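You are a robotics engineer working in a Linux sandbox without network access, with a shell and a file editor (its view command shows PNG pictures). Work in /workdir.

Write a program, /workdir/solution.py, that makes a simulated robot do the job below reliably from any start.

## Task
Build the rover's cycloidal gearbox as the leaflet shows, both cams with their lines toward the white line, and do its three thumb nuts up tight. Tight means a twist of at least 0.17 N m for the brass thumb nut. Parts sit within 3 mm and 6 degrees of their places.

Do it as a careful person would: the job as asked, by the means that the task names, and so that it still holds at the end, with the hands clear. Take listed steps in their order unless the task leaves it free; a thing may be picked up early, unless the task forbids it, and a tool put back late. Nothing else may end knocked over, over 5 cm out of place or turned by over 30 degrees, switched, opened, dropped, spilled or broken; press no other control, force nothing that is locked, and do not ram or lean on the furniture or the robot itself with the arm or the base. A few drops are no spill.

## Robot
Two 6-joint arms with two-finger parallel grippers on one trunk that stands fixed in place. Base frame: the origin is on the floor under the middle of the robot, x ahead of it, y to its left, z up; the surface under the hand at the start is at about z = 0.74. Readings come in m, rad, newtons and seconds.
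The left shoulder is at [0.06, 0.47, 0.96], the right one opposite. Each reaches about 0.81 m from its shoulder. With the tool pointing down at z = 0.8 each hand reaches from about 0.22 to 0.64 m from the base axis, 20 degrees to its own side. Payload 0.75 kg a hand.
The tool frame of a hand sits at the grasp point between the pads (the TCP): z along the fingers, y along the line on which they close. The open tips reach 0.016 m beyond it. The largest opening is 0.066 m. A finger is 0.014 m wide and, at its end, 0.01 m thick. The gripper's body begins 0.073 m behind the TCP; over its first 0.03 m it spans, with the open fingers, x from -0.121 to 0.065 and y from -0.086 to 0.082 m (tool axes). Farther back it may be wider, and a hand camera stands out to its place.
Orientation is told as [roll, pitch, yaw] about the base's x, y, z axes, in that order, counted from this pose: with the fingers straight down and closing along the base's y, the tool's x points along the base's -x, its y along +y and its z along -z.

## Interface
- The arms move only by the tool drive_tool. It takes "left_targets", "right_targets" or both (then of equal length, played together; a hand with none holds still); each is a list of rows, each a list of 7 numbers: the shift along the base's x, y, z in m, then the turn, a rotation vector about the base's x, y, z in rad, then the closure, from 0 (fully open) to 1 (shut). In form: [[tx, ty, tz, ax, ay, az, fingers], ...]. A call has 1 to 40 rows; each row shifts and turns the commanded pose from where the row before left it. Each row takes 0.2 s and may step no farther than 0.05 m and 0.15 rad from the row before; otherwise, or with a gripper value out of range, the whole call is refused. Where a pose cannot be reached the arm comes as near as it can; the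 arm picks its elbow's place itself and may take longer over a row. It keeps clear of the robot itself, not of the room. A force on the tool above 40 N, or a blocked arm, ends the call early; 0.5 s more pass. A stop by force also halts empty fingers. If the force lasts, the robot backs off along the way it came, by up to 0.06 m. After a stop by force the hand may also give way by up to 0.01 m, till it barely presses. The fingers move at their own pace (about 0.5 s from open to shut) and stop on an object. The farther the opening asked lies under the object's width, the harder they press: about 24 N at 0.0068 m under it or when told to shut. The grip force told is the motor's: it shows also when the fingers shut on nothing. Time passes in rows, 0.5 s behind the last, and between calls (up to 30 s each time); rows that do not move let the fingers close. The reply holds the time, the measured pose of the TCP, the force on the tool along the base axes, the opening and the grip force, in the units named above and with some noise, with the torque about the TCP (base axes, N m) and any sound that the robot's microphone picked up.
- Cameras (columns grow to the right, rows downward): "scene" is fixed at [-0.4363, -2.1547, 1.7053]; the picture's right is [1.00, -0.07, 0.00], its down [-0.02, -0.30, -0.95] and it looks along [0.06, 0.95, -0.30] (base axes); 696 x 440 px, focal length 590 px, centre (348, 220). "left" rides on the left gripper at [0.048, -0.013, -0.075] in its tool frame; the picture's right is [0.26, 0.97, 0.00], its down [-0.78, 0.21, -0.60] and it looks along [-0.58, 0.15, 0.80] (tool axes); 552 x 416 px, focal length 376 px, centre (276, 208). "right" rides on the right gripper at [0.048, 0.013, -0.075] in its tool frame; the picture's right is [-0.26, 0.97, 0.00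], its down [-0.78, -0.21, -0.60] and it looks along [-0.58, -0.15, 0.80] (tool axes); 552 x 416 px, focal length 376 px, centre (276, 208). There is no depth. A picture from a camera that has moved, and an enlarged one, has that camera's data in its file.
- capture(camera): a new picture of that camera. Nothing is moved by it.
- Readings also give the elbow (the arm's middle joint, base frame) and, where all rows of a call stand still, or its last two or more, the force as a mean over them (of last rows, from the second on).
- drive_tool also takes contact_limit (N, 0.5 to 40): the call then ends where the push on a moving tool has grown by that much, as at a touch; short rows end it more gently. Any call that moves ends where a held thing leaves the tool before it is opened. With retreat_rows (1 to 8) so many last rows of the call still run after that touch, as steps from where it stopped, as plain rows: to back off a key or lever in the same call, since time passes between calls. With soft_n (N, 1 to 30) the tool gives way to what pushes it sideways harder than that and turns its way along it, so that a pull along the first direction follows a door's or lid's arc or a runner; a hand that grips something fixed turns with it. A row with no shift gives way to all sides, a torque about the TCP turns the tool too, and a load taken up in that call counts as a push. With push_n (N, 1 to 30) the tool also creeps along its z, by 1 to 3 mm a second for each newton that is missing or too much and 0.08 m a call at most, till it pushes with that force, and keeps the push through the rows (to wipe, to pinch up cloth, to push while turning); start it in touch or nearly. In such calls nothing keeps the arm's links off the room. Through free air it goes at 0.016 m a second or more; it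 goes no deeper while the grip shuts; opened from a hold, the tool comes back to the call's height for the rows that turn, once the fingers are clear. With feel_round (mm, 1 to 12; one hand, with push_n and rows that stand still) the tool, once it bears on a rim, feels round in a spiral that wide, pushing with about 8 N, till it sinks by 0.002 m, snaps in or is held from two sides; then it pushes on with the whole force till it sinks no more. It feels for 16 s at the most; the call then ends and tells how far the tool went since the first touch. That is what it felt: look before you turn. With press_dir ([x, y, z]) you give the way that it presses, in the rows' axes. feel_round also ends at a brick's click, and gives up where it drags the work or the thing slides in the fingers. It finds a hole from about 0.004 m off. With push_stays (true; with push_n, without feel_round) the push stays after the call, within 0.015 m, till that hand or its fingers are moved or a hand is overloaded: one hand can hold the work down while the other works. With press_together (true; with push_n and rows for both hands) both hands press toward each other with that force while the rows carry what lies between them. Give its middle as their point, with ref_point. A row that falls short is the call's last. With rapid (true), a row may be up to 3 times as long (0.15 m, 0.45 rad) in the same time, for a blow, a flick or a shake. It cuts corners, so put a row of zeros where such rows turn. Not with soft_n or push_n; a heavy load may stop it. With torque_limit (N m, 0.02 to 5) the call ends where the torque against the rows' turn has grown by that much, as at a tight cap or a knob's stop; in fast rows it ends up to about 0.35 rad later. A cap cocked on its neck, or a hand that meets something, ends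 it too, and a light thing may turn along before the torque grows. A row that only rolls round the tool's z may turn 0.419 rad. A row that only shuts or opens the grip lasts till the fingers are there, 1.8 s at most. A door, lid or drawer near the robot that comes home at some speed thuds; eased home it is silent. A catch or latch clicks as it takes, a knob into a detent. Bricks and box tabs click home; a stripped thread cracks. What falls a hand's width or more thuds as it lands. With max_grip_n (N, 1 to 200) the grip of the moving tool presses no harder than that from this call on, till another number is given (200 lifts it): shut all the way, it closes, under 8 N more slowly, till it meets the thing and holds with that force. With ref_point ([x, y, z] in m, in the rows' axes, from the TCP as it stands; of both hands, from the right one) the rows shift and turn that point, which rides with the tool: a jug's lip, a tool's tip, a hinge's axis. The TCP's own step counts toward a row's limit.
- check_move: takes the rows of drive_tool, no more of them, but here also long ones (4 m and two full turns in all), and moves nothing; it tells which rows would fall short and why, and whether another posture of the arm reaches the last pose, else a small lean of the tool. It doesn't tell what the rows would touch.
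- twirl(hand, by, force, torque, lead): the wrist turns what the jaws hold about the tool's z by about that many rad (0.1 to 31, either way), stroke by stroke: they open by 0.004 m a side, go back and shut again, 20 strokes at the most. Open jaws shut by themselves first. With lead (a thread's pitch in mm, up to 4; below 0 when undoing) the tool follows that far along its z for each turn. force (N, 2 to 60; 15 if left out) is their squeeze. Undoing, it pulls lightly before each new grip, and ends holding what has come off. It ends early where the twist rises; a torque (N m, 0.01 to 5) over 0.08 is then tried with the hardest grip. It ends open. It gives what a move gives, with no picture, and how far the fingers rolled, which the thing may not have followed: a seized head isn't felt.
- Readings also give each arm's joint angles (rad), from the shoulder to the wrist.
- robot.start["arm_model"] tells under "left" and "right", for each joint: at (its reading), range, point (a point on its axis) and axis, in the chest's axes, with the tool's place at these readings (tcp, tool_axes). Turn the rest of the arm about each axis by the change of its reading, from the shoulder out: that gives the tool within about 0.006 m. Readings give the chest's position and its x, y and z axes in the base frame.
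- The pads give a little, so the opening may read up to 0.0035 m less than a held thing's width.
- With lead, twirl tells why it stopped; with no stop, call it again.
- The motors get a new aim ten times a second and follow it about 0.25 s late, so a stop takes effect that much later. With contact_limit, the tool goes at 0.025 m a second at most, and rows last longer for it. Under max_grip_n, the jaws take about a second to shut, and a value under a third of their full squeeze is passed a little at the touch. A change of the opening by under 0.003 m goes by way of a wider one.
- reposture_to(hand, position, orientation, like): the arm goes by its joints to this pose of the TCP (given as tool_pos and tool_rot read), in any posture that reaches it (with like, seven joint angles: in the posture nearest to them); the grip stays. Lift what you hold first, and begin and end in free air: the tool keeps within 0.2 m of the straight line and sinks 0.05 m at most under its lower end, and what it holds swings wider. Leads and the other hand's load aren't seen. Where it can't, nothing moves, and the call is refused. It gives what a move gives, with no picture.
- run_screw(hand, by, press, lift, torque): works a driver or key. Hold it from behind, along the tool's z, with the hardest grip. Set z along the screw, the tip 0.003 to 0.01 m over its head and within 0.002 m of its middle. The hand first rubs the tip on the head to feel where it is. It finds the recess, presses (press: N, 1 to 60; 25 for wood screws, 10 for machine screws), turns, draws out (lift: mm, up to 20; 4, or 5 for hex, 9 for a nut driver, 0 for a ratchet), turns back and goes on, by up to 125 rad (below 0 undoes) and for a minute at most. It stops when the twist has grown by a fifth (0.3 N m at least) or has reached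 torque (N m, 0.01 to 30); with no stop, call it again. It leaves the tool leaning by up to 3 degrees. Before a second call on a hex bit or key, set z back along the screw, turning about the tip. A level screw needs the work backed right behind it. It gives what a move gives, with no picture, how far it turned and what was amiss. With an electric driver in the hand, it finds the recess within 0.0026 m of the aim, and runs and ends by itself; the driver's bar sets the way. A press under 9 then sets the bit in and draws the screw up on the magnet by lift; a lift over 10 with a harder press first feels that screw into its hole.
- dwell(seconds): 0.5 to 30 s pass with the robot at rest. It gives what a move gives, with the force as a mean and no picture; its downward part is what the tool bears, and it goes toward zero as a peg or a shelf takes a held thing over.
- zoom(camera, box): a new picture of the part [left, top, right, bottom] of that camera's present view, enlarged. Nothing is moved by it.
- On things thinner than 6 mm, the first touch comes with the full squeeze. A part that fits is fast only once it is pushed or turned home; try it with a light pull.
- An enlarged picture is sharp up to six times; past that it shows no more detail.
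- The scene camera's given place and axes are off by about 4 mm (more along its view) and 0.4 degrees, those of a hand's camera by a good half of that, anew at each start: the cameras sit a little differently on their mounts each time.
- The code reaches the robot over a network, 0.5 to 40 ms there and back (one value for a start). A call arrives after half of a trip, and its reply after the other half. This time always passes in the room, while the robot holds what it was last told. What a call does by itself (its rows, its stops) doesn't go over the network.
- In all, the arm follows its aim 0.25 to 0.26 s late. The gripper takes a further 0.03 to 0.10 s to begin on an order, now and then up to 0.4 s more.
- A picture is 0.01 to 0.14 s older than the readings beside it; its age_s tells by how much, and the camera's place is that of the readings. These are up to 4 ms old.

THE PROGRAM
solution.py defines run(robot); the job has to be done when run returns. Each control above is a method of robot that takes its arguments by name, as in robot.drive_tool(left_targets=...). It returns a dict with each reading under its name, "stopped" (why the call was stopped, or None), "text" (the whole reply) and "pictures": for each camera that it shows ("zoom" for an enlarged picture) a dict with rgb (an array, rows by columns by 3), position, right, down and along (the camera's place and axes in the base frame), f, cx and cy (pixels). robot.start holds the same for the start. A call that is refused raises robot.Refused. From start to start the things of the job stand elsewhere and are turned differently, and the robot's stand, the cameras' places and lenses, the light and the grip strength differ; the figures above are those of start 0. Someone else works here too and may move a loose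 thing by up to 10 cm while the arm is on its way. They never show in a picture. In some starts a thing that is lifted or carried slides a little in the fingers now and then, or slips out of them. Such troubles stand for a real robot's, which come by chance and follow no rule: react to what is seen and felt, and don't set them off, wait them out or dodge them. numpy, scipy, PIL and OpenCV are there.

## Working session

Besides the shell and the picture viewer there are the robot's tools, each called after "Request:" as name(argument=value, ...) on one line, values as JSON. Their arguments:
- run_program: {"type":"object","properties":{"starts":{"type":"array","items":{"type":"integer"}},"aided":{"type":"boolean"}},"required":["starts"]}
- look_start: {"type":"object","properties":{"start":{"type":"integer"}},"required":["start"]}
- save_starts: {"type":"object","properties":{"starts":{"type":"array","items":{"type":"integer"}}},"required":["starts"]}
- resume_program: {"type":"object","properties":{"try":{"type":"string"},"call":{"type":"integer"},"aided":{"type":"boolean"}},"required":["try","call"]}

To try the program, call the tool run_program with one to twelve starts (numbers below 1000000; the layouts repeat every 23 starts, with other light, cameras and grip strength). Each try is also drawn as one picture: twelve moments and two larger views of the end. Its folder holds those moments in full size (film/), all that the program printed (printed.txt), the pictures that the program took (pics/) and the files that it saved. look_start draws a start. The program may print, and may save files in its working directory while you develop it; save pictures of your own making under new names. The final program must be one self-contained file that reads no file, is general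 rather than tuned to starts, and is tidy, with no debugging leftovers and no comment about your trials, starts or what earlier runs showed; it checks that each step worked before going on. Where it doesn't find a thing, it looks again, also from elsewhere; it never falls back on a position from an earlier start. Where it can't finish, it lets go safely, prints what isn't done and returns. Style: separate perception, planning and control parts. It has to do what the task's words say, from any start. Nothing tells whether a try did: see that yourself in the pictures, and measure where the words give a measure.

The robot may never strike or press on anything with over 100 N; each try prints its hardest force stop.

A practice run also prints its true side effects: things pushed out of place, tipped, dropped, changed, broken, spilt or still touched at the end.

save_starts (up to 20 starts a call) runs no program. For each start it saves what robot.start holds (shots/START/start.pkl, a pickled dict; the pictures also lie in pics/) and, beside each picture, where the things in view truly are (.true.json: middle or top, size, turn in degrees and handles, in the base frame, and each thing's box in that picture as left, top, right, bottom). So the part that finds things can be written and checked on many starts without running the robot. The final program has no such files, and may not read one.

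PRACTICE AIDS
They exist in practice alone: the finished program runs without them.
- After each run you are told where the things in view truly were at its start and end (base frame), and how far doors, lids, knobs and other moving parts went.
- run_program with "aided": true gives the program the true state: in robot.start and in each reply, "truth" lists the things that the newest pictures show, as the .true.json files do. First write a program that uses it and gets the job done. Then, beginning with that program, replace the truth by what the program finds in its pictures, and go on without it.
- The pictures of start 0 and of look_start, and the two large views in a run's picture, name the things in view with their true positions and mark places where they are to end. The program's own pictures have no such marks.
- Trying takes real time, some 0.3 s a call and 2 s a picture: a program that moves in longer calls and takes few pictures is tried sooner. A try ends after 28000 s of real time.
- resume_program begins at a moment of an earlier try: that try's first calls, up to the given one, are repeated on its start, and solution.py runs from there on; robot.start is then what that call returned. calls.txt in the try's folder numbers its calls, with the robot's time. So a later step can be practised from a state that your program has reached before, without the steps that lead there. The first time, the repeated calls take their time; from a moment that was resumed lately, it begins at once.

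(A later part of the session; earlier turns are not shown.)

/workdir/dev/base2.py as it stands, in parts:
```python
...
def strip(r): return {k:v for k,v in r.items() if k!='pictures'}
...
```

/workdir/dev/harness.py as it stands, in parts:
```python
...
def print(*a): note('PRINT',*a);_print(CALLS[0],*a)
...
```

Request:
run_program(starts=[0,1,2,3,4,5,6,7,8,9])

```text
start 0: the program ran to its end; ended at 3278 s after 1669 calls; force stops 1, the hardest at 40 N; side effects: none; picture: runs/033_start0/film.png
truly, at the start (base frame, m): ball bearing middle [0.329, -0.073, 0.744], turned 72.0 degrees; orange lobed disc middle [0.398, 0.292, 0.744], turned 38.0 degrees; red cam middle [0.395, -0.195, 0.744], turned -34.0 degrees; ball bearing middle [0.514, -0.304, 0.744], turned -61.0 degrees; blue lobed disc middle [0.49, -0.219, 0.744], turned 167.0 degrees; white roller middle [0.478, 0.301, 0.751], turned 126.0 degrees; white roller middle [0.567, 0.367, 0.751], turned 75.0 degrees; white roller middle [0.519, 0.246, 0.751], turned -129.0 degrees; white roller middle [0.321, 0.126, 0.751], turned 136.0 degrees; white roller middle [0.548, 0.123, 0.751], turned -97.0 degrees; white roller middle [0.648, 0.239, 0.751], turned 3.0 degrees; white roller middle [0.373, 0.077, 0.751], turned -170.0 degrees; output hub middle [0.431, 0.158, 0.763], turned -77.0 degrees; green gearbox cover middle [0.402, -0.416, 0.744], turned 160.0 degrees; brass thumb nut middle [0.607, 0.016, 0.748], turned -168.0 degrees; brass thumb nut middle [0.362, 0.18, 0.748], turned 2.0 degrees
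truly, at the end (base frame, m): orange lobed disc middle [0.449, -0.052, 0.8], turned 150.0 degrees; blue lobed disc middle [0.449, -0.048, 0.808], turned -151.0 degrees; white roller middle [0.413, -0.041, 0.807], turned 134.0 degrees; white roller middle [0.42, -0.073, 0.807], turned 29.0 degrees; white roller middle [0.45, -0.088, 0.807], turned -151.0 degrees; output hub middle [0.449, -0.05, 0.821], turned 91.0 degrees; green gearbox cover middle [0.455, -0.041, 0.822], turned 150.0 degrees; brass thumb nut middle [0.39, -0.05, 0.837], turned 178.0 degrees; gearbox leaflet middle [0.768, -0.059, 0.873], turned -81.0 degrees
127 18 parts [450.45 -45.34]
353 Trying again: the roller cannot be put down as it sits in the fingers.
568 Trying again: a nut jams before it is down.
598 Trying again: a nut jams before it is down.
628 Trying again: a nut jams before it is down.
668 Trying again: the left arm ended a move early: stopped in row 12 (left hand): the held thing left the tool; the commanded pose is now the measured one.
778 Trying again: the grip on the thumb nut is not as wide as the part.
792 Trying again: the grip on the thumb nut is not as wide as the part.
813 Trying again: the grip on the thumb nut is not as wide as the part.
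932 Trying again: the left arm ended a move early: stopped in row 4 (left hand): the force on the tool passed its limit at 40 N (the readings are from after the stop); the commanded pose is now the measured one.
1101 Trying again: the left arm ended a move early: stopped in row 2 (left hand): the held thing left the tool; the commanded pose is now the measured one.
1424 Trying again: a nut jams before it is down.
1454 Trying again: a nut jams before it is down.
1461 Trying again: the grip on the thumb nut is not as wide as the part.
1492 Trying again: a nut jams before it is down.
1522 Trying again: a nut jams before it is down.
1552 Trying again: a nut jams before it is down.
1582 Trying again: a nut jams before it is down.
1612 Trying again: a nut jams before it is down.
1642 Trying again: a nut jams before it is down.
1649 Trying again: the grip on the thumb nut is not as wide as the part.
1658 Trying again: the grip on the thumb nut is not as wide as the part.
1667 Trying again: the grip on the thumb nut is not as wide as the part.
1669 Traceback (most recent call last):
  File "solution.py", line 1972, in run
    job.fill(seat);states[CALLS[0]]=pickle.dumps(dump(job));note('STATE',n+1)
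    ~~~~~~~~^^^^^^
  File "solution.py", line 1886, in fill
    raise Trouble(f"the {seat.kind.name} could not be fitted")
<run_path>.Trouble: the thumb nut could not be fitted

start 1: the program ran to its end; ended at 2645 s after 1228 calls; force stops 0; side effects: none; picture: runs/033_start1/film.png
truly, at the start (base frame, m): gold cam middle [0.549, -0.134, 0.744], turned 163.0 degrees; ball bearing middle [0.322, 0.073, 0.744], turned -142.0 degrees; orange lobed disc middle [0.321, 0.289, 0.744], turned -61.0 degrees; red cam middle [0.401, 0.188, 0.744], turned 38.0 degrees; ball bearing middle [0.368, -0.289, 0.744], turned 153.0 degrees; blue lobed disc middle [0.489, -0.212, 0.744], turned 93.0 degrees; white roller middle [0.451, 0.128, 0.751], turned -108.0 degrees; white roller middle [0.56, 0.127, 0.751], turned 87.0 degrees; white roller middle [0.644, 0.238, 0.751], turned -99.0 degrees; white roller middle [0.475, 0.312, 0.751], turned 172.0 degrees; white roller middle [0.373, 0.015, 0.751], turned -149.0 degrees; white roller middle [0.525, 0.119, 0.751], turned 98.0 degrees; white roller middle [0.44, 0.212, 0.751], turned -47.0 degrees; output hub middle [0.516, 0.239, 0.763], turned -120.0 degrees; green gearbox cover middle [0.55, -0.373, 0.744], turned -162.0 degrees; brass thumb nut middle [0.367, -0.048, 0.748], turned -79.0 degrees
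truly, at the end (base frame, m): orange lobed disc middle [0.5, -0.002, 0.8], turned 89.0 degrees; blue lobed disc middle [0.5, 0.002, 0.808], turned -31.0 degrees; white roller middle [0.47, -0.024, 0.807], turned -122.0 degrees; white roller middle [0.517, 0.034, 0.807], turned 132.0 degrees; white roller middle [0.53, -0.024, 0.807], turned -129.0 degrees; white roller middle [0.483, 0.034, 0.807], turned 139.0 degrees; white roller middle [0.5, -0.038, 0.807], turned -94.0 degrees; white roller middle [0.537, 0.009, 0.807], turned 96.0 degrees; white roller middle [0.463, 0.009, 0.807], turned -28.0 degrees; output hub middle [0.499, -0.001, 0.821], turned -150.0 degrees; green gearbox cover middle [0.505, 0.009, 0.822], turned 150.0 degrees; brass thumb nut middle [0.53, -0.052, 0.834], turned -150.0 degrees; brass thumb nut middle [0.422, 0.283, 0.748], turned -63.0 degrees; brass thumb nut middle [0.613, 0.042, 0.748], turned -166.0 degrees; gearbox leaflet middle [0.804, 0.028, 0.873], turned -100.0 degrees
91 18 parts [500.59  -4.64]
202 Trying again: the blue disc is no longer where it was seen.
388 Trying again: the thumb nut cannot be put down as it sits in the fingers.
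536 Trying again: the right arm ended a move early: stopped in row 10 (right hand): the held thing left the tool; the commanded pose is now the measured one.
619 Trying again: the right arm ended a move early: stopped in row 11 (right hand): the held thing left the tool; the commanded pose is now the measured one.
648 Trying again: the right arm ended a move early: stopped in row 11 (right hand): the held thing left the tool; the commanded pose is now the measured one.
695 Trying again: the right arm ended a move early: stopped in row 11 (right hand): the held thing left the tool; the commanded pose is now the measured one.
706 Trying again: the right arm ended a move early: stopped in row 12 (right hand): the held thing left the tool; the commanded pose is now the measured one.
717 Trying again: the right arm ended a move early: stopped in row 10 (right hand): the held thing left the tool; the commanded pose is now the measured one.
734 Trying again: the right arm ended a move early: stopped in row 10 (right hand): the held thing left the tool; the commanded pose is now the measured one.
769 Trying again: the right arm ended a move early: stopped in row 10 (right hand): the held thing left the tool; the commanded pose is now the measured one.
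796 Trying again: the right arm ended a move early: stopped in row 12 (right hand): the held thing left the tool; the commanded pose is now the measured one.
807 Trying again: the right arm ended a move early: stopped in row 12 (right hand): the held thing left the tool; the commanded pose is now the measured one.
993 Trying again: the right arm ended a move early: stopped in row 12 (right hand): the held thing left the tool; the commanded pose is now the measured one.
1225 Trying again: the right arm ended a move early: stopped in row 7 (right hand): the held thing left the tool; the commanded pose is now the measured one.
1228 Traceback (most recent call last):
  File "solution.py", line 1972, in run
    job.fill(seat);states[CALLS[0]]=pickle.dumps(dump(job));note('STATE',n+1)
    ~~~~~~~~^^^^^^
  File "solution.py", line 1886, in fill
    raise Trouble(f"the {seat.kind.name} could not be fitted")
<run_path>.Trouble: the thumb nut could not be fitted

start 2: the program ran to its end; ended at 2129 s after 920 calls; force stops 1, the hardest at 40 N; side effects: none; picture: runs/033_start2/film.png
truly, at the start (base frame, m): gold cam middle [0.521, 0.011, 0.744], turned 159.0 degrees; ball bearing middle [0.311, 0.227, 0.744], turned -4.0 degrees; orange lobed disc middle [0.534, 0.255, 0.744], turned 12.0 degrees; red cam middle [0.469, -0.22, 0.744], turned -19.0 degrees; ball bearing middle [0.378, -0.255, 0.744], turned 85.0 degrees; blue lobed disc middle [0.304, -0.284, 0.744], turned -112.0 degrees; white roller middle [0.367, 0.311, 0.751], turned -167.0 degrees; white roller middle [0.435, 0.126, 0.751], turned 0.0 degrees; white roller middle [0.327, 0.167, 0.751], turned 9.0 degrees; white roller middle [0.288, -0.142, 0.751], turned 135.0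 degrees; white roller middle [0.514, -0.056, 0.751], turned -162.0 degrees; white roller middle [0.522, 0.334, 0.751], turned 3.0 degrees; output hub middle [0.315, 0.073, 0.763], turned -178.0 degrees; green gearbox cover middle [0.498, -0.336, 0.744], turned -99.0 degrees; brass thumb nut middle [0.531, -0.146, 0.748], turned 50.0 degrees; brass thumb nut middle [0.281, -0.359, 0.748], turned 124.0 degrees
truly, at the end (base frame, m): ball bearing middle [0.4, -0.098, 0.808], turned -128.0 degrees; orange lobed disc middle [0.399, -0.103, 0.8], turned 91.0 degrees; red cam middle [0.4, -0.098, 0.808], turned -86.0 degrees; blue lobed disc middle [0.399, -0.098, 0.808], turned 27.0 degrees; white roller middle [0.363, -0.092, 0.807], turned -42.0 degrees; white roller middle [0.384, -0.066, 0.807], turned -18.0 degrees; white roller middle [0.437, -0.092, 0.807], turned -126.0 degrees; white roller middle [0.4, -0.138, 0.807], turned -166.0 degrees; white roller middle [0.416, -0.066, 0.807], turned -139.0 degrees; white roller middle [0.37, -0.124, 0.807], turned -116.0 degrees; output hub middle [0.399, -0.101, 0.821], turned 147.0 degrees; green gearbox cover middle [0.389, -0.101, 0.822], turned -90.0 degrees; brass thumb nut middle [0.43, -0.048, 0.834], turned -84.0 degrees; brass thumb nut middle [0.281, -0.359, 0.748], turned 124.0 degrees; brass thumb nut middle [0.43, -0.152, 0.834], turned -96.0 degrees; gearbox leaflet middle [0.727, -0.118, 0.873], turned -79.0 degrees
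93 18 parts [397.65 -94.48]
565 Trying again: the right arm ended a move early: stopped in row 5 (right hand): the force on the tool passed its limit at 40 N (the readings are from after the stop); the commanded pose is now the measured one.
667 Trying again: the right arm ended a move early: stopped in row 11 (right hand): the held thing left the tool; the commanded pose is now the measured one.
692 Trying again: the right arm ended a move early: stopped in row 12 (right hand): the held thing left the tool; the commanded pose is now the measured one.
716 Trying again: the right arm ended a move early: stopped in row 9 (right hand): the held thing left the tool; the commanded pose is now the measured one.
731 Trying again: the right arm ended a move early: stopped in row 6 (right hand): the held thing left the tool; the commanded pose is now the measured one.
754 Trying again: the right arm ended a move early: stopped in row 7 (right hand): the held thing left the tool; the commanded pose is now the measured one.
767 Trying again: the right arm ended a move early: stopped in row 10 (right hand): the held thing left the tool; the commanded pose is now the measured one.
812 Trying again: the right arm ended a move early: stopped in row 8 (right hand): the held thing left the tool; the commanded pose is now the measured one.
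836 Trying again: the right arm ended a move early: stopped in row 4 (right hand): the held thing left the tool; the commanded pose is now the measured one.
848 Trying again: the right arm ended a move early: stopped in row 9 (right hand): the held thing left the tool; the commanded pose is now the measured one.
870 Trying again: the right arm ended a move early: stopped in row 9 (right hand): the held thing left the tool; the commanded pose is now the measured one.
892 Trying again: the right arm ended a move early: stopped in row 7 (right hand): the held thing left the tool; the commanded pose is now the measured one.
917 Trying again: the right arm ended a move early: stopped in row 9 (right hand): the held thing left the tool; the commanded pose is now the measured one.
920 Traceback (most recent call last):
  File "solution.py", line 1972, in run
    job.fill(seat);states[CALLS[0]]=pickle.dumps(dump(job));note('STATE',n+1)
    ~~~~~~~~^^^^^^
  File "solution.py", line 1886, in fill
    raise Trouble(f"the {seat.kind.name} could not be fitted")
<run_path>.Trouble: the thumb nut could not be fitted

start 3: the program ran to its end; ended at 406 s after 169 calls; force stops 0; side effects: gb disc0 is still touched; picture: runs/033_start3/film.png
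truly, at the start (base frame, m): gold cam middle [0.406, 0.128, 0.744], turned 10.0 degrees; ball bearing middle [0.575, 0.052, 0.744], turned -144.0 degrees; orange lobed disc middle [0.641, 0.266, 0.744], turned 17.0 degrees; red cam middle [0.492, -0.303, 0.744], turned -90.0 degrees; ball bearing middle [0.349, -0.394, 0.744], turned 139.0 degrees; blue lobed disc middle [0.328, -0.157, 0.744], turned -130.0 degrees; white roller middle [0.669, 0.096, 0.751], turned 40.0 degrees; white roller middle [0.393, 0.172, 0.751], turned 180.0 degrees; white roller middle [0.435, 0.023, 0.751], turned -65.0 degrees; white roller middle [0.596, -0.038, 0.751], turned 68.0 degrees; white roller middle [0.446, 0.087, 0.751], turned -63.0 degrees; white roller middle [0.531, 0.167, 0.751], turned 27.0 degrees; white roller middle [0.468, 0.225, 0.751], turned 84.0 degrees; output hub middle [0.342, -0.029, 0.763], turned 32.0 degrees; green gearbox cover middle [0.546, -0.419, 0.744], turned -64.0 degrees; brass thumb nut middle [0.5, -0.212, 0.748], turned -102.0 degrees
truly, at the end (base frame, m): orange lobed disc middle [0.687, 0.342, 0.875], turned 19.0 degrees; blue lobed disc middle [0.328, -0.157, 0.744], turned -130.0 degrees; green gearbox cover middle [0.546, -0.419, 0.744], turned -64.0 degrees; brass thumb nut middle [0.5, -0.212, 0.748], turned -102.0 degrees; brass thumb nut middle [0.348, -0.245, 0.748], turned -103.0 degrees; orange filament reel middle [0.87, 0.36, 0.771], turned -110.0 degrees
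93 18 parts [ 498.6  -106.53]
151 Trying again: the orange disc is no longer where it was seen.
161 Trying again: the orange disc cannot be put down as it sits in the fingers.
163 While clearing up: the orange disc cannot be put down as it sits in the fingers.
165 While clearing up: the orange disc cannot be put down as it sits in the fingers.
167 While clearing up: the orange disc cannot be put down as it sits in the fingers.
169 While clearing up: the orange disc cannot be put down as it sits in the fingers.
169  job.fill(seat);states[CALLS[0]]=pickle.dumps(dump(job));note('STATE',n+1)
    ~~~~~~~~^^^^^^
  File "solution.py", line 1885, in fill
    self.recover()
    ~~~~~~~~~~~~^^
  File "solution.py", line 1904, in recover
    raise Trouble(f"the {hand.side} hand does not get free")
<run_path>.Trouble: the left hand does not get free

start 4: the program ran to its end; ended at 4724 s after 2391 calls; force stops 0; side effects: none; picture: runs/033_start4/film.png
truly, at the start (base frame, m): gold cam middle [0.514, -0.139, 0.744], turned 120.0 degrees; ball bearing middle [0.517, 0.305, 0.744], turned 77.0 degrees; orange lobed disc middle [0.608, 0.346, 0.744], turned -136.0 degrees; red cam middle [0.576, -0.065, 0.744], turned 103.0 degrees; ball bearing middle [0.326, -0.233, 0.744], turned -58.0 degrees; blue lobed disc middle [0.59, -0.155, 0.744], turned -34.0 degrees; white roller middle [0.386, 0.344, 0.751], turned 66.0 degrees; white roller middle [0.367, 0.144, 0.751], turned 104.0 degrees; white roller middle [0.405, 0.146, 0.751], turned -99.0 degrees; white roller middle [0.392, 0.187, 0.751], turned -65.0 degrees; white roller middle [0.65, 0.107, 0.751], turned -21.0 degrees; white roller middle [0.502, 0.175, 0.751], turned 115.0 degrees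; white roller middle [0.312, 0.378, 0.751], turned -18.0 degrees; output hub middle [0.412, 0.452, 0.763], turned 39.0 degrees; green gearbox cover middle [0.488, -0.375, 0.744], turned -36.0 degrees; brass thumb nut middle [0.306, 0.028, 0.748], turned 31.0 degrees
truly, at the end (base frame, m): orange lobed disc middle [0.449, -0.002, 0.8], turned 89.0 degrees; blue lobed disc middle [0.45, 0.002, 0.808], turned 29.0 degrees; white roller middle [0.433, 0.034, 0.807], turned 35.0 degrees; white roller middle [0.487, 0.008, 0.807], turned 135.0 degrees; white roller middle [0.467, 0.035, 0.807], turned -122.0 degrees; white roller middle [0.42, -0.024, 0.807], turned -111.0 degrees; white roller middle [0.45, -0.038, 0.807], turned 54.0 degrees; white roller middle [0.479, -0.024, 0.807], turned 56.0 degrees; output hub middle [0.449, 0.0, 0.821], turned -30.0 degrees; green gearbox cover middle [0.439, -0.001, 0.822], turned -90.0 degrees; brass thumb nut middle [0.48, -0.052, 0.834], turned -49.0 degrees; brass thumb nut middle [0.341, 0.326, 0.748], turned -173.0 degrees; gearbox leaflet middle [0.788, -0.028, 0.873], turned -90.0 degrees
91 18 parts [445.3    0.29]
394 Trying again: the cover does not show on its seat.
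573 Trying again: the right arm ended a move early: stopped in row 11 (right hand): the held thing left the tool; the commanded pose is now the measured one.
632 Trying again: the right arm ended a move early: stopped in row 2 (right hand): the held thing left the tool; the commanded pose is now the measured one.
664 Trying again: the right arm ended a move early: stopped in row 5 (right hand): the held thing left the tool; the commanded pose is now the measured one.
906 Trying again: the right arm ended a move early: stopped in row 5 (right hand): the held thing left the tool; the commanded pose is now the measured one.
1211 Trying again: the right arm ended a move early: stopped in row 10 (right hand): the held thing left the tool; the commanded pose is now the measured one.
1464 Trying again: the right arm ended a move early: stopped in row 12 (right hand): the held thing left the tool; the commanded pose is now the measured one.
1594 Trying again: the right arm ended a move early: stopped in row 5 (right hand): the held thing left the tool; the commanded pose is now the measured one.
1810 Trying again: the right arm ended a move early: stopped in row 11 (right hand): the held thing left the tool; the commanded pose is now the measured one.
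1894 Trying again: the right arm ended a move early: stopped in row 11 (right hand): the held thing left the tool; the commanded pose is now the measured one.
2024 Trying again: the right arm ended a move early: stopped in row 2 (right hand): the held thing left the tool; the commanded pose is now the measured one.
2338 Trying again: the grip on the thumb nut is not as wide as the part.
2381 Trying again: the grip on the thumb nut is not as wide as the part.
2389 Trying again: the grip on the thumb nut is not as wide as the part.
2391 Traceback (most recent call last):
  File "solution.py", line 1972, in run
    job.fill(seat);states[CALLS[0]]=pickle.dumps(dump(job));note('STATE',n+1)
    ~~~~~~~~^^^^^^
  File "solution.py", line 1886, in fill
    raise Trouble(f"the {seat.kind.name} could not be fitted")
<run_path>.Trouble: the thumb nut could not be fitted

start 5: the program ran to its end; ended at 4881 s after 2513 calls; force stops 1, the hardest at 40 N; side effects: none; picture: runs/033_start5/film.png
truly, at the start (base frame, m): gold cam middle [0.507, 0.317, 0.744], turned -7.0 degrees; ball bearing middle [0.319, -0.024, 0.744], turned -19.0 degrees; orange lobed disc middle [0.528, 0.162, 0.744], turned -102.0 degrees; red cam middle [0.511, -0.175, 0.744], turned 24.0 degrees; blue lobed disc middle [0.587, 0.053, 0.744], turned -120.0 degrees; white roller middle [0.439, 0.364, 0.751], turned 36.0 degrees; white roller middle [0.555, 0.354, 0.751], turned 91.0 degrees; white roller middle [0.308, 0.042, 0.751], turned 147.0 degrees; output hub middle [0.491, 0.258, 0.763], turned 169.0 degrees; green gearbox cover middle [0.388, -0.284, 0.744], turned 126.0 degrees; brass thumb nut middle [0.444, 0.132, 0.748], turned -64.0 degrees; brass thumb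 nut middle [0.361, -0.128, 0.748], turned 85.0 degrees; brass thumb nut middle [0.61, -0.073, 0.748], turned 171.0 degrees; gearbox leaflet middle [0.766, -0.061, 0.873], turned -83.0 degrees
truly, at the end (base frame, m): blue lobed disc middle [0.45, 0.002, 0.808], turned -150.0 degrees; white roller middle [0.433, 0.034, 0.807], turned 25.0 degrees; white roller middle [0.48, -0.024, 0.807], turned 26.0 degrees; white roller middle [0.487, 0.008, 0.807], turned -8.0 degrees; white roller middle [0.467, 0.034, 0.807], turned 94.0 degrees; output hub middle [0.45, 0.0, 0.821], turned 151.0 degrees; green gearbox cover middle [0.455, 0.009, 0.822], turned 150.0 degrees; brass thumb nut middle [0.48, 0.052, 0.834], turned -117.0 degrees; brass thumb nut middle [0.48, -0.052, 0.834], turned 21.0 degrees; brass thumb nut middle [0.61, -0.073, 0.748], turned 171.0 degrees; gearbox leaflet middle [0.766, -0.061, 0.873], turned -83.0 degrees

892 Trying again: the right arm ended a move early: stopped in row 5 (right hand): the held thing left the tool; the commanded pose is now the measured one.
1133 Trying again: the left arm ended a move early: stopped in row 10 (left hand): the held thing left the tool; the commanded pose is now the measured one.
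1149 Trying again: the left arm ended a move early: stopped in row 2 (left hand): the held thing left the tool; the commanded pose is now the measured one.
1210 Trying again: the left arm ended a move early: stopped in row 6 (left hand): the held thing left the tool; the commanded pose is now the measured one.
1364 Trying again: the grip on the thumb nut is not as wide as the part.
1409 Trying again: the left arm ended a move early: stopped in row 3 (left hand): the held thing left the tool; the commanded pose is now the measured one.
1491 Trying again: the left arm ended a move early: stopped in row 12 (left hand): the held thing left the tool; the commanded pose is now the measured one.
1586 Trying again: the left arm ended a move early: stopped in row 10 (left hand): the held thing left the tool; the commanded pose is now the measured one.
1685 Trying again: the left arm ended a move early: stopped in row 6 (left hand): the held thing left the tool; the commanded pose is now the measured one.
1823 Trying again: the left arm ended a move early: stopped in row 7 (left hand): the held thing left the tool; the commanded pose is now the measured one.
2065 Trying again: the left arm ended a move early: stopped in row 9 (left hand): the held thing left the tool; the commanded pose is now the measured one.
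2170 Trying again: the left arm ended a move early: stopped in row 6 (left hand): the force on the tool passed its limit at 40 N (the readings are from after the stop); the commanded pose is now the measured one.
2397 Trying again: the left arm ended a move early: stopped in row 8 (left hand): the held thing left the tool; the commanded pose is now the measured one.
2510 Trying again: the left arm ended a move early: stopped in row 10 (left hand): the held thing left the tool; the commanded pose is now the measured one.
2513 Traceback (most recent call last):
  File "solution.py", line 1972, in run
    job.fill(seat);states[CALLS[0]]=pickle.dumps(dump(job));note('STATE',n+1)
    ~~~~~~~~^^^^^^
  File "solution.py", line 1886, in fill
    raise Trouble(f"the {seat.kind.name} could not be fitted")
<run_path>.Trouble: the thumb nut could not be fitted

start 6: the program ran to its end; ended at 2838 s after 1290 calls; force stops 2, the hardest at 45 N; side effects: none; picture: runs/033_start6/film.png
truly, at the start (base frame, m): ball bearing middle [0.382, 0.226, 0.744], turned 31.0 degrees; orange lobed disc middle [0.236, -0.019, 0.744], turned 8.0 degrees; red cam middle [0.235, -0.152, 0.744], turned -43.0 degrees; ball bearing middle [0.351, 0.173, 0.744], turned -103.0 degrees; blue lobed disc middle [0.479, -0.147, 0.744], turned -53.0 degrees; white roller middle [0.268, 0.318, 0.751], turned -163.0 degrees; white roller middle [0.397, 0.274, 0.751], turned 4.0 degrees; white roller middle [0.513, 0.293, 0.751], turned 148.0 degrees; white roller middle [0.387, 0.363, 0.751], turned -27.0 degrees; output hub middle [0.533, 0.044, 0.763], turned -148.0 degrees; green gearbox cover middle [0.395, -0.323, 0.744], turned -25.0 degrees; brass thumb nut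 middle [0.278, 0.052, 0.748], turned -142.0 degrees; brass thumb nut middle [0.332, 0.291, 0.748], turned -104.0 degrees; brass thumb nut middle [0.285, -0.091, 0.748], turned -63.0 degrees; gearbox leaflet middle [0.696, -0.005, 0.873], turned -94.0 degrees
truly, at the end (base frame, m): orange lobed disc middle [0.4, -0.002, 0.8], turned 90.0 degrees; blue lobed disc middle [0.4, 0.002, 0.808], turned -32.0 degrees; white roller middle [0.416, 0.034, 0.807], turned -79.0 degrees; white roller middle [0.4, -0.038, 0.807], turned 28.0 degrees; white roller middle [0.437, 0.008, 0.807], turned -170.0 degrees; white roller middle [0.43, -0.024, 0.807], turned -6.0 degrees; output hub middle [0.4, 0.0, 0.821], turned -151.0 degrees; green gearbox cover middle [0.389, 0.0, 0.822], turned -90.0 degrees; brass thumb nut middle [0.278, 0.052, 0.748], turned -142.0 degrees; brass thumb nut middle [0.43, 0.052, 0.834], turned -92.0 degrees; gearbox leaflet middle [0.696, -0.005, 0.873], turned -94.0 degrees
as wide as the part.
893 Trying again: the left arm ended a move early: stopped in row 37 (left hand): the force on the tool passed its limit at 45 N (the readings are from after the stop); the commanded pose is now the measured one.
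905 Trying again: the left arm ended a move early: stopped in row 12 (left hand): the held thing left the tool; the commanded pose is now the measured one.
960 Trying again: the left arm ended a move early: stopped in row 7 (left hand): the held thing left the tool; the commanded pose is now the measured one.
984 Trying again: the left arm ended a move early: stopped in row 7 (left hand): the force on the tool passed its limit at 40 N (the readings are from after the stop); the commanded pose is now the measured one.
1007 Trying again: the left arm ended a move early: stopped in row 10 (left hand): the held thing left the tool; the commanded pose is now the measured one.
1048 Trying again: the left arm ended a move early: stopped in row 4 (left hand): the held thing left the tool; the commanded pose is now the measured one.
1080 Trying again: the left arm ended a move early: stopped in row 6 (left hand): the held thing left the tool; the commanded pose is now the measured one.
1110 Trying again: the left arm ended a move early: stopped in row 13 (left hand): the held thing left the tool; the commanded pose is now the measured one.
1187 Trying again: the left arm ended a move early: stopped in row 9 (left hand): the held thing left the tool; the commanded pose is now the measured one.
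1211 Trying again: the left arm ended a move early: stopped in row 3 (left hand): the held thing left the tool; the commanded pose is now the measured one.
1251 Trying again: the left arm ended a move early: stopped in row 13 (left hand): the held thing left the tool; the commanded pose is now the measured one.
1264 Trying again: the left arm ended a move early: stopped in row 5 (left hand): the held thing left the tool; the commanded pose is now the measured one.
1287 Trying again: the left arm ended a move early: stopped in row 4 (left hand): the held thing left the tool; the commanded pose is now the measured one.
1290 Traceback (most recent call last):
  File "solution.py", line 1972, in run
    job.fill(seat);states[CALLS[0]]=pickle.dumps(dump(job));note('STATE',n+1)
    ~~~~~~~~^^^^^^
  File "solution.py", line 1886, in fill
    raise Trouble(f"the {seat.kind.name} could not be fitted")
<run_path>.Trouble: the thumb nut could not be fitted

start 7: the program ran to its end; ended at 269 s after 109 calls; force stops 0; side effects: gb cam0 is still touched; picture: runs/033_start7/film.png
truly, at the start (base frame, m): gold cam middle [0.538, 0.048, 0.744], turned 42.0 degrees; ball bearing middle [0.455, 0.174, 0.744], turned 10.0 degrees; orange lobed disc middle [0.249, 0.114, 0.744], turned -106.0 degrees; red cam middle [0.456, -0.286, 0.744], turned -20.0 degrees; ball bearing middle [0.312, -0.316, 0.744], turned -124.0 degrees; blue lobed disc middle [0.261, -0.166, 0.744], turned 90.0 degrees; white roller middle [0.337, 0.231, 0.751], turned -95.0 degrees; white roller middle [0.291, 0.238, 0.751], turned -32.0 degrees; white roller middle [0.31, 0.294, 0.751], turned 162.0 degrees; white roller middle [0.393, 0.042, 0.751], turned -70.0 degrees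; white roller middle [0.434, 0.314, 0.751], turned 150.0 degrees; white roller middle [0.46, 0.038, 0.751], turned -62.0 degrees; white roller middle [0.529, 0.13, 0.751], turned 55.0 degrees; output hub middle [0.541, -0.038, 0.763], turned -91.0 degrees; green gearbox cover middle [0.432, -0.457, 0.744], turned -67.0 degrees; brass thumb nut middle [0.327, 0.076, 0.748], turned -170.0 degrees
truly, at the end (base frame, m): gold cam middle [0.539, 0.046, 0.889], turned 43.0 degrees; orange lobed disc middle [0.249, 0.114, 0.744], turned -106.0 degrees; ball bearing middle [0.312, -0.316, 0.744], turned -124.0 degrees; blue lobed disc middle [0.261, -0.166, 0.744], turned 90.0 degrees; white roller middle [0.529, 0.13, 0.751], turned 55.0 degrees; output hub middle [0.541, -0.038, 0.763], turned -91.0 degrees; green gearbox cover middle [0.432, -0.457, 0.744], turned -67.0 degrees; brass thumb nut middle [0.327, 0.076, 0.748], turned -170.0 degrees; brass thumb nut middle [0.542, -0.23, 0.748], turned 12.0 degrees; brass thumb nut middle [0.29, -0.034, 0.748], turned -133.0 degrees; gearbox leaflet middle [0.736, -0.108, 0.873], turned -77.0 degrees; orange filament reel middle [0.77, 0.36, 0.771], turned -110.0 degrees
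93 18 parts [400.34 -98.05]
101 Trying again: the gold cam cannot be put down as it sits in the fingers.
103 While clearing up: the gold cam cannot be put down as it sits in the fingers.
105 While clearing up: the gold cam cannot be put down as it sits in the fingers.
107 While clearing up: the gold cam cannot be put down as it sits in the fingers.
109 While clearing up: the gold cam cannot be put down as it sits in the fingers.
109  job.fill(seat);states[CALLS[0]]=pickle.dumps(dump(job));note('STATE',n+1)
    ~~~~~~~~^^^^^^
  File "solution.py", line 1885, in fill
    self.recover()
    ~~~~~~~~~~~~^^
  File "solution.py", line 1904, in recover
    raise Trouble(f"the {hand.side} hand does not get free")
<run_path>.Trouble: the left hand does not get free

start 8: the program ran to its end; ended at 948 s after 425 calls; force stops 0; side effects: gb hub is still touched; picture: runs/033_start8/film.png
truly, at the start (base frame, m): gold cam middle [0.32, -0.183, 0.744], turned -106.0 degrees; ball bearing middle [0.356, 0.251, 0.744], turned 107.0 degrees; orange lobed disc middle [0.588, -0.071, 0.744], turned -73.0 degrees; ball bearing middle [0.358, -0.257, 0.744], turned 82.0 degrees; blue lobed disc middle [0.357, -0.364, 0.744], turned 171.0 degrees; white roller middle [0.42, 0.096, 0.751], turned 88.0 degrees; white roller middle [0.426, 0.359, 0.751], turned -13.0 degrees; white roller middle [0.411, 0.15, 0.751], turned -10.0 degrees; white roller middle [0.292, 0.266, 0.751], turned 25.0 degrees; white roller middle [0.563, 0.057, 0.751], turned 70.0 degrees; white roller middle [0.404, 0.211, 0.751], turned 165.0 degrees; white roller middle [0.4, 0.313, 0.751], turned -62.0 degrees; output hub middle [0.48, 0.255, 0.763], turned 92.0 degrees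; green gearbox cover middle [0.518, -0.406, 0.744], turned -64.0 degrees; brass thumb nut middle [0.399, -0.19, 0.748], turned 15.0 degrees; brass thumb nut middle [0.573, -0.168, 0.748], turned 177.0 degrees
truly, at the end (base frame, m): orange lobed disc middle [0.451, -0.052, 0.8], turned 88.0 degrees; blue lobed disc middle [0.451, -0.048, 0.808], turned -31.0 degrees; white roller middle [0.467, -0.016, 0.807], turned -60.0 degrees; white roller middle [0.42, -0.074, 0.807], turned 4.0 degrees; white roller middle [0.434, -0.015, 0.807], turned -62.0 degrees; output hub middle [0.324, -0.01, 0.794], turned 32.0 degrees; green gearbox cover middle [0.518, -0.406, 0.744], turned -64.0 degrees; brass thumb nut middle [0.399, -0.19, 0.748], turned 15.0 degrees; brass thumb nut middle [0.573, -0.168, 0.748], turned 177.0 degrees; brass thumb nut middle [0.357, 0.075, 0.748], turned 20.0 degrees; gearbox leaflet middle [0.765, -0.028, 0.873], turned -98.0 degrees
101 18 parts [452.63 -52.06]
141 Trying again: the right arm ended a move early: stopped in row 2 (right hand): the held thing left the tool; the commanded pose is now the measured one.
147 Trying again: the orange disc is no longer where it was seen.
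362 Trying again: the roller cannot be put down as it sits in the fingers.
408 Trying again: the left arm ended a move early: it fell short of a pose.
413 While clearing up: the output hub does not show clearly in the fingers.
417 While clearing up: the output hub does not show clearly in the fingers.
421 While clearing up: the output hub does not show clearly in the fingers.
425 While clearing up: the output hub does not show clearly in the fingers.
425  job.fill(seat);states[CALLS[0]]=pickle.dumps(dump(job));note('STATE',n+1)
    ~~~~~~~~^^^^^^
  File "solution.py", line 1885, in fill
    self.recover()
    ~~~~~~~~~~~~^^
  File "solution.py", line 1904, in recover
    raise Trouble(f"the {hand.side} hand does not get free")
<run_path>.Trouble: the left hand does not get free

start 9: the program ran to its end; ended at 1943 s after 984 calls; force stops 0; side effects: none; picture: runs/033_start9/film.png
truly, at the start (base frame, m): gold cam middle [0.351, 0.038, 0.744], turned -59.0 degrees; ball bearing middle [0.379, -0.08, 0.744], turned -158.0 degrees; orange lobed disc middle [0.525, 0.405, 0.744], turned 57.0 degrees; red cam middle [0.608, -0.127, 0.744], turned 27.0 degrees; ball bearing middle [0.537, -0.115, 0.744], turned -133.0 degrees; blue lobed disc middle [0.403, -0.229, 0.744], turned 87.0 degrees; white roller middle [0.454, 0.359, 0.751], turned 22.0 degrees; white roller middle [0.372, 0.25, 0.751], turned 106.0 degrees; white roller middle [0.407, 0.324, 0.751], turned 169.0 degrees; white roller middle [0.374, 0.204, 0.751], turned 27.0 degrees; white roller middle [0.434, 0.407, 0.751], turned 80.0 degrees; white roller middle [0.572, 0.242, 0.751], turned -76.0 degrees; white roller middle [0.527, 0.319, 0.751], turned -152.0 degrees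; output hub middle [0.432, 0.471, 0.763], turned -92.0 degrees; green gearbox cover middle [0.517, -0.291, 0.744], turned 90.0 degrees; brass thumb nut middle [0.598, 0.369, 0.748], turned -17.0 degrees
truly, at the end (base frame, m): blue lobed disc middle [0.499, 0.053, 0.808], turned 90.0 degrees; white roller middle [0.463, 0.059, 0.807], turned 6.0 degrees; white roller middle [0.537, 0.059, 0.807], turned 61.0 degrees; output hub middle [0.499, 0.051, 0.821], turned -150.0 degrees; green gearbox cover middle [0.505, 0.06, 0.822], turned 150.0 degrees; brass thumb nut middle [0.53, -0.002, 0.834], turned -127.0 degrees; gearbox leaflet middle [0.775, 0.02, 0.873], turned -97.0 degrees
97 18 parts [498.17  50.88]
354 Trying again: the left arm ended a move early: it fell short of a pose.
714 Trying again: the right arm ended a move early: stopped in row 10 (right hand): the held thing left the tool; the commanded pose is now the measured one.
725 Trying again: the right arm ended a move early: stopped in row 9 (right hand): the held thing left the tool; the commanded pose is now the measured one.
747 Trying again: the right arm ended a move early: stopped in row 10 (right hand): the held thing left the tool; the commanded pose is now the measured one.
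788 Trying again: the right arm ended a move early: stopped in row 9 (right hand): the held thing left the tool; the commanded pose is now the measured one.
811 Trying again: the right arm ended a move early: stopped in row 8 (right hand): the held thing left the tool; the commanded pose is now the measured one.
835 Trying again: the right arm ended a move early: stopped in row 5 (right hand): the held thing left the tool; the commanded pose is now the measured one.
852 Trying again: the right arm ended a move early: stopped in row 10 (right hand): the held thing left the tool; the commanded pose is now the measured one.
886 Trying again: the grip on the thumb nut is not as wide as the part.
911 Trying again: the right arm ended a move early: stopped in row 9 (right hand): the held thing left the tool; the commanded pose is now the measured one.
929 Trying again: the right arm ended a move early: stopped in row 5 (right hand): the held thing left the tool; the commanded pose is now the measured one.
947 Trying again: the right arm ended a move early: stopped in row 6 (right hand): the held thing left the tool; the commanded pose is now the measured one.
959 Trying again: the right arm ended a move early: stopped in row 9 (right hand): the held thing left the tool; the commanded pose is now the measured one.
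981 Trying again: the right arm ended a move early: stopped in row 5 (right hand): the held thing left the tool; the commanded pose is now the measured one.
984 Traceback (most recent call last):
  File "solution.py", line 1972, in run
    job.fill(seat);states[CALLS[0]]=pickle.dumps(dump(job));note('STATE',n+1)
    ~~~~~~~~^^^^^^
  File "solution.py", line 1886, in fill
    raise Trouble(f"the {seat.kind.name} could not be fitted")
<run_path>.Trouble: the thumb nut could not be fitted
```

```bash
cd /workdir; cat > dev/tw.py <<'E'
import sys,re
run=sys.argv[1];lim=int(sys.argv[2]);a=int(sys.argv[3]) if len(sys.argv)>3 else 0
out='';on=False;n=0
for l in open(f'/workdir/runs/{run}/notes.txt'):
    w=l.replace('[',' ').replace(']',' ').split()
    if int(w[0])<a: continue
    if 'turning' in l: on=True;out+='\n'+l.strip()+' :: '
    if not on: continue
    if w[1]=='tw': out+='%d(%d %s) '%(round(float(w[2])*100),round(float(w[3])*100),','.join(str(int(float(x))) for x in w[4:7]));n+=1
    if w[1]=='INSPECT' and 'nut' in l: out+='| h%.1f '%float(w[8])
    if w[1] in('PRINT','STATE'): out+=' '+l.strip()[:50]
    if n>lim: break
print(out)
E
python dev/tw.py 033_start2 120;python dev/tw.py 033_start1 80
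```

```text
387 MOVE turning right tilt 0 span 307 :: | h7.2 4(1 1,-1,1) 10(18 0,-1,1) 8(13 -1,0,1) 11(15 0,1,1) 5(14 0,1,1) | h5.8 12(12 1,-1,1) | h6.8 2(7 -1,-1,0) | h5.7 0(0 0,0,0) 13(11 -1,0,0) | h6.1 13(14 -1,0,0) | h5.5 7(9 0,0,0) | h5.1 7(12 1,-1,1) 6(15 -1,-2,0) 8(6 -2,0,0) 6(6 -1,2,0) 5(12 0,2,1) | h4.5 0(11 1,0,1) 4(8 1,0,1) 12(10 1,0,1) | h4.1 8(10 -1,-1,0) | h3.9 0(11 0,0,1) 3(7 0,0,1) 10(15 -1,0,1) 8(11 -1,0,1) 8(6 0,0,1) | h3.4 8(16 0,0,1) 5(15 0,0,1) 6(16 0,0,1) 12(14 0,0,1) | h2.2 5(-4 -3,-2,1) | h2.2 11(11 -1,0,1) 10(17 0,0,1) 5(8 0,0,1) 8(14 0,0,1) 7(12 -1,0,1) | h1.9 4(20 -1,1,1) 10(12 1,1,1) 16(15 2,0,2) | h1.3 8(12 -4,-2,0) | h0.9 11(30 -5,5,2) | h1.8 19(32 -5,-3,0) | h0.5 25(33 -5,-3,1) | h0.5 24(32 -6,-3,1) | h1.0 29(38 -5,-3,0)  518 STATE 16 565 PRINT Trying again: the right arm ended a move| h7.1 
589 MOVE turning right tilt 0 span 307 :: | h7.1 3(12 2,-2,5) 1(13 0,-3,5) 5(2 -2,-1,5) 3(14 -2,2,5) 4(12 0,2,5) | h4.0 -4(5 0,0,1) -1(-1 0,0,1) -1(7 0,0,0) 1(8 0,0,0) 1(13 0,0,0) | h5.7 -2(9 -1,1,0) 2(16 0,1,0) 3(14 2,0,0) -3(8 1,-1,0) -2(10 0,-1,0) | h4.4 -2(14 -1,2,-2) -5(-7 1,2,-2) -3(9 3,1,-2) -2(15 2,-1,-2) -5(8 0,-2,-2) | h3.9 -5(10 0,0,0) -4(11 0,1,0) -3(14 1,0,0) -7(8 1,-1,0) -7(8 0,-1,0) | h0.6 -6(17 0,0,0) -4(11 0,1,0) 0(17 1,0,0) -1(10 1,0,0) -12(2 0,0,0) | h-0.7 -9(15 -2,2,0) -8(-1 0,2,0) -9(1 2,0,0) -11(14 2,-2,0) -10(14 0,-2,0) | h2.4 -9(27 -5,4,1)  667 PRINT Trying again: the right arm ended a move| h2.4 
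671 MOVE turning right tilt 0 span 307 :: | h0.5 1(27 1,0,1) -2(9 1,1,1) 1(3 1,0,1) 1(15 1,-1,1) 5(22 1,0,1) | h-2.2 1(19 0,0,-2) 2(25 0,0,-1) 2(19 -2,-1,0) 1(22 -3,3,0)  692 PRINT Trying again: the right arm ended a move| h0.4 
696 MOVE turning right tilt 0 span 307 :: | h0.1 6(22 1,-1,-1) 8(20 1,0,0) 2(5 1,0,0) 4(10 2,-2,0) 3(21 1,1,0) | h0.5 7(16 -1,2,-1) 2(15 2,12,0)  716 PRINT Trying again: the right arm ended a move| h1.6 
720 MOVE turning right tilt 0 span 307 :: | h1.3 5(28 1,-1,2) 6(27 0,1,3) 5(29 1,0,3) 6(16 7,-7,3)  731 PRINT Trying again: the right arm ended a move| h1.3 
735 MOVE turning right tilt 0 span 307 :: | h1.4 7(36 1,-1,0) 6(34 0,0,0) 2(8 1,0,0) 4(29 1,-1,0) 2(19 0,1,0) | h-0.5 0(13 -6,5,-3)  754 PRINT Trying again: the right arm ended a move| h2.0 
758 MOVE turning right tilt 0 span 307 :: | h1.2 9(33 -2,2,1) 9(28 1,11,1)  767 PRINT Trying again: the right arm ended a move| h1.5 
771 MOVE turning right tilt 0 span 307 :: | h0.2 6(33 1,-1,2) 11(30 1,2,2) 6(33 2,0,2) 10(27 1,-1,2) 7(21 0,1,2) | h-0.4 7(35 0,1,1) 4(20 1,1,1) 5(21 1,0,1) 10(27 1,0,0) 8(28 1,1,1) | h1.5 9(39 -2,2,0) 11(36 1,2,0) 4(18 1,1,0) 

409 MOVE turning right tilt 36 span 127 :: | h5.2 3(1 0,0,1) -11(4 0,0,2) | h5.5 -3(4 0,0,-2) -10(8 -1,0,-2) | h5.0 -3(-4 -1,-1,-4) -15(15 -2,1,-4) | h4.6 -15(-4 -2,-1,-6) -20(6 -3,2,-5) | h4.3 -4(4 0,0,-1) -5(-3 1,0,0) | h3.9 -10(-3 0,0,0) -8(21 0,0,1) | h3.8 -12(5 1,1,-1) -12(-10 1,0,0) | h3.1 -2(-2 -1,-1,3) -18(9 -1,1,3) | h3.3 -7(2 0,0,0) -12(9 -1,1,1) | h2.8 -4(-4 0,0,0) -10(-9 0,0,0) | h2.2 -12(3 -1,-1,0) -8(11 -2,1,0) | h1.9 -2(6 -1,-1,0) -13(11 -1,1,0) | h1.7 3(9 -2,-2,-1) -13(22 -2,1,-1) | h1.4 -7(6 -2,-1,3) -8(12 -2,1,3) | h1.1 1(7 -1,-1,1) -18(6 -2,1,1) | h0.4 1(3 -1,-1,1) -18(-7 -1,1,1) | h0.2 -2(-9 0,0,0) -15(7 -2,1,0) | h-0.1 -14(-3 -2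,-1,-1) -10(24 -5,3,0) | h-0.1 6(-21 -1,-1,0) -13(6 -8,3,0) | h-0.3 -19(-10 -1,-1,0) -17(22 -8,4,0) | h-0.4  536 PRINT Trying again: the right arm ended a move| h0.3 
540 MOVE turning right tilt 36 span 127 :: | h0.0 -1(0 0,1,-2) -6(9 -2,2,-1) | h-0.1 -2(-12 2,2,1) -6(-7 -1,1,1) | h-0.6 -7(-5 2,2,0) 0(14 0,1,0) | h-0.6 2(-6 2,2,0) -9(-7 -1,1,0) | h-0.5 -5(1 2,2,-1) -14(-9 -2,1,0) | h-0.6 -7(0 1,1,-3) -10(-6 -2,1,-1) | h-0.4 -4(5 2,2,-1) -6(1 -2,1,-1) | h-0.5 -4(2 2,2,-2) -9(-9 -1,1,-1) | h-0.4 -3(-3 2,2,-1) -14(-7 -1,1,-1) | h-0.5 -10(0 2,2,-1) -9(-9 -1,1,0) | h-0.3 -14(-12 2,2,-2) -10(-6 0,1,-1) | h-0.3 -4(5 1,1,-2) -6(10 -1,1,-1) | h-0.6  619 PRINT Trying again: the right arm ended a move| h-0.4 
623 MOVE turning right tilt 36 span 127 :: | h-0.9 2(-2 2,1,-1) -6(3 0,0,-1) | h-0.6 -12(-10 1,1,-1) -1(9 0,1,0) | h0.1 -2(-4 2,2,-1) -3(-11 0,1,-1) | h-0.5  648 PRINT Trying again: the right arm ended a move| h-0.1 
652 MOVE turning right tilt 36 span 127 :: | h0.1 1(0 1,2,-1) 2(5 -2,2,0) | h-0.4 6(-7 2,1,1) 9(4 1,0,2) | h-0.2 -1(-12 2,1,1) 8(-2 1,0,1) | h-0.5 5(3 2,2,1) 6(6 0,0,1) | h-0.3 11(1 2,2,1) 7(-13 1,0,1) | h-0.3 7(-5 2,1,-1) 
```

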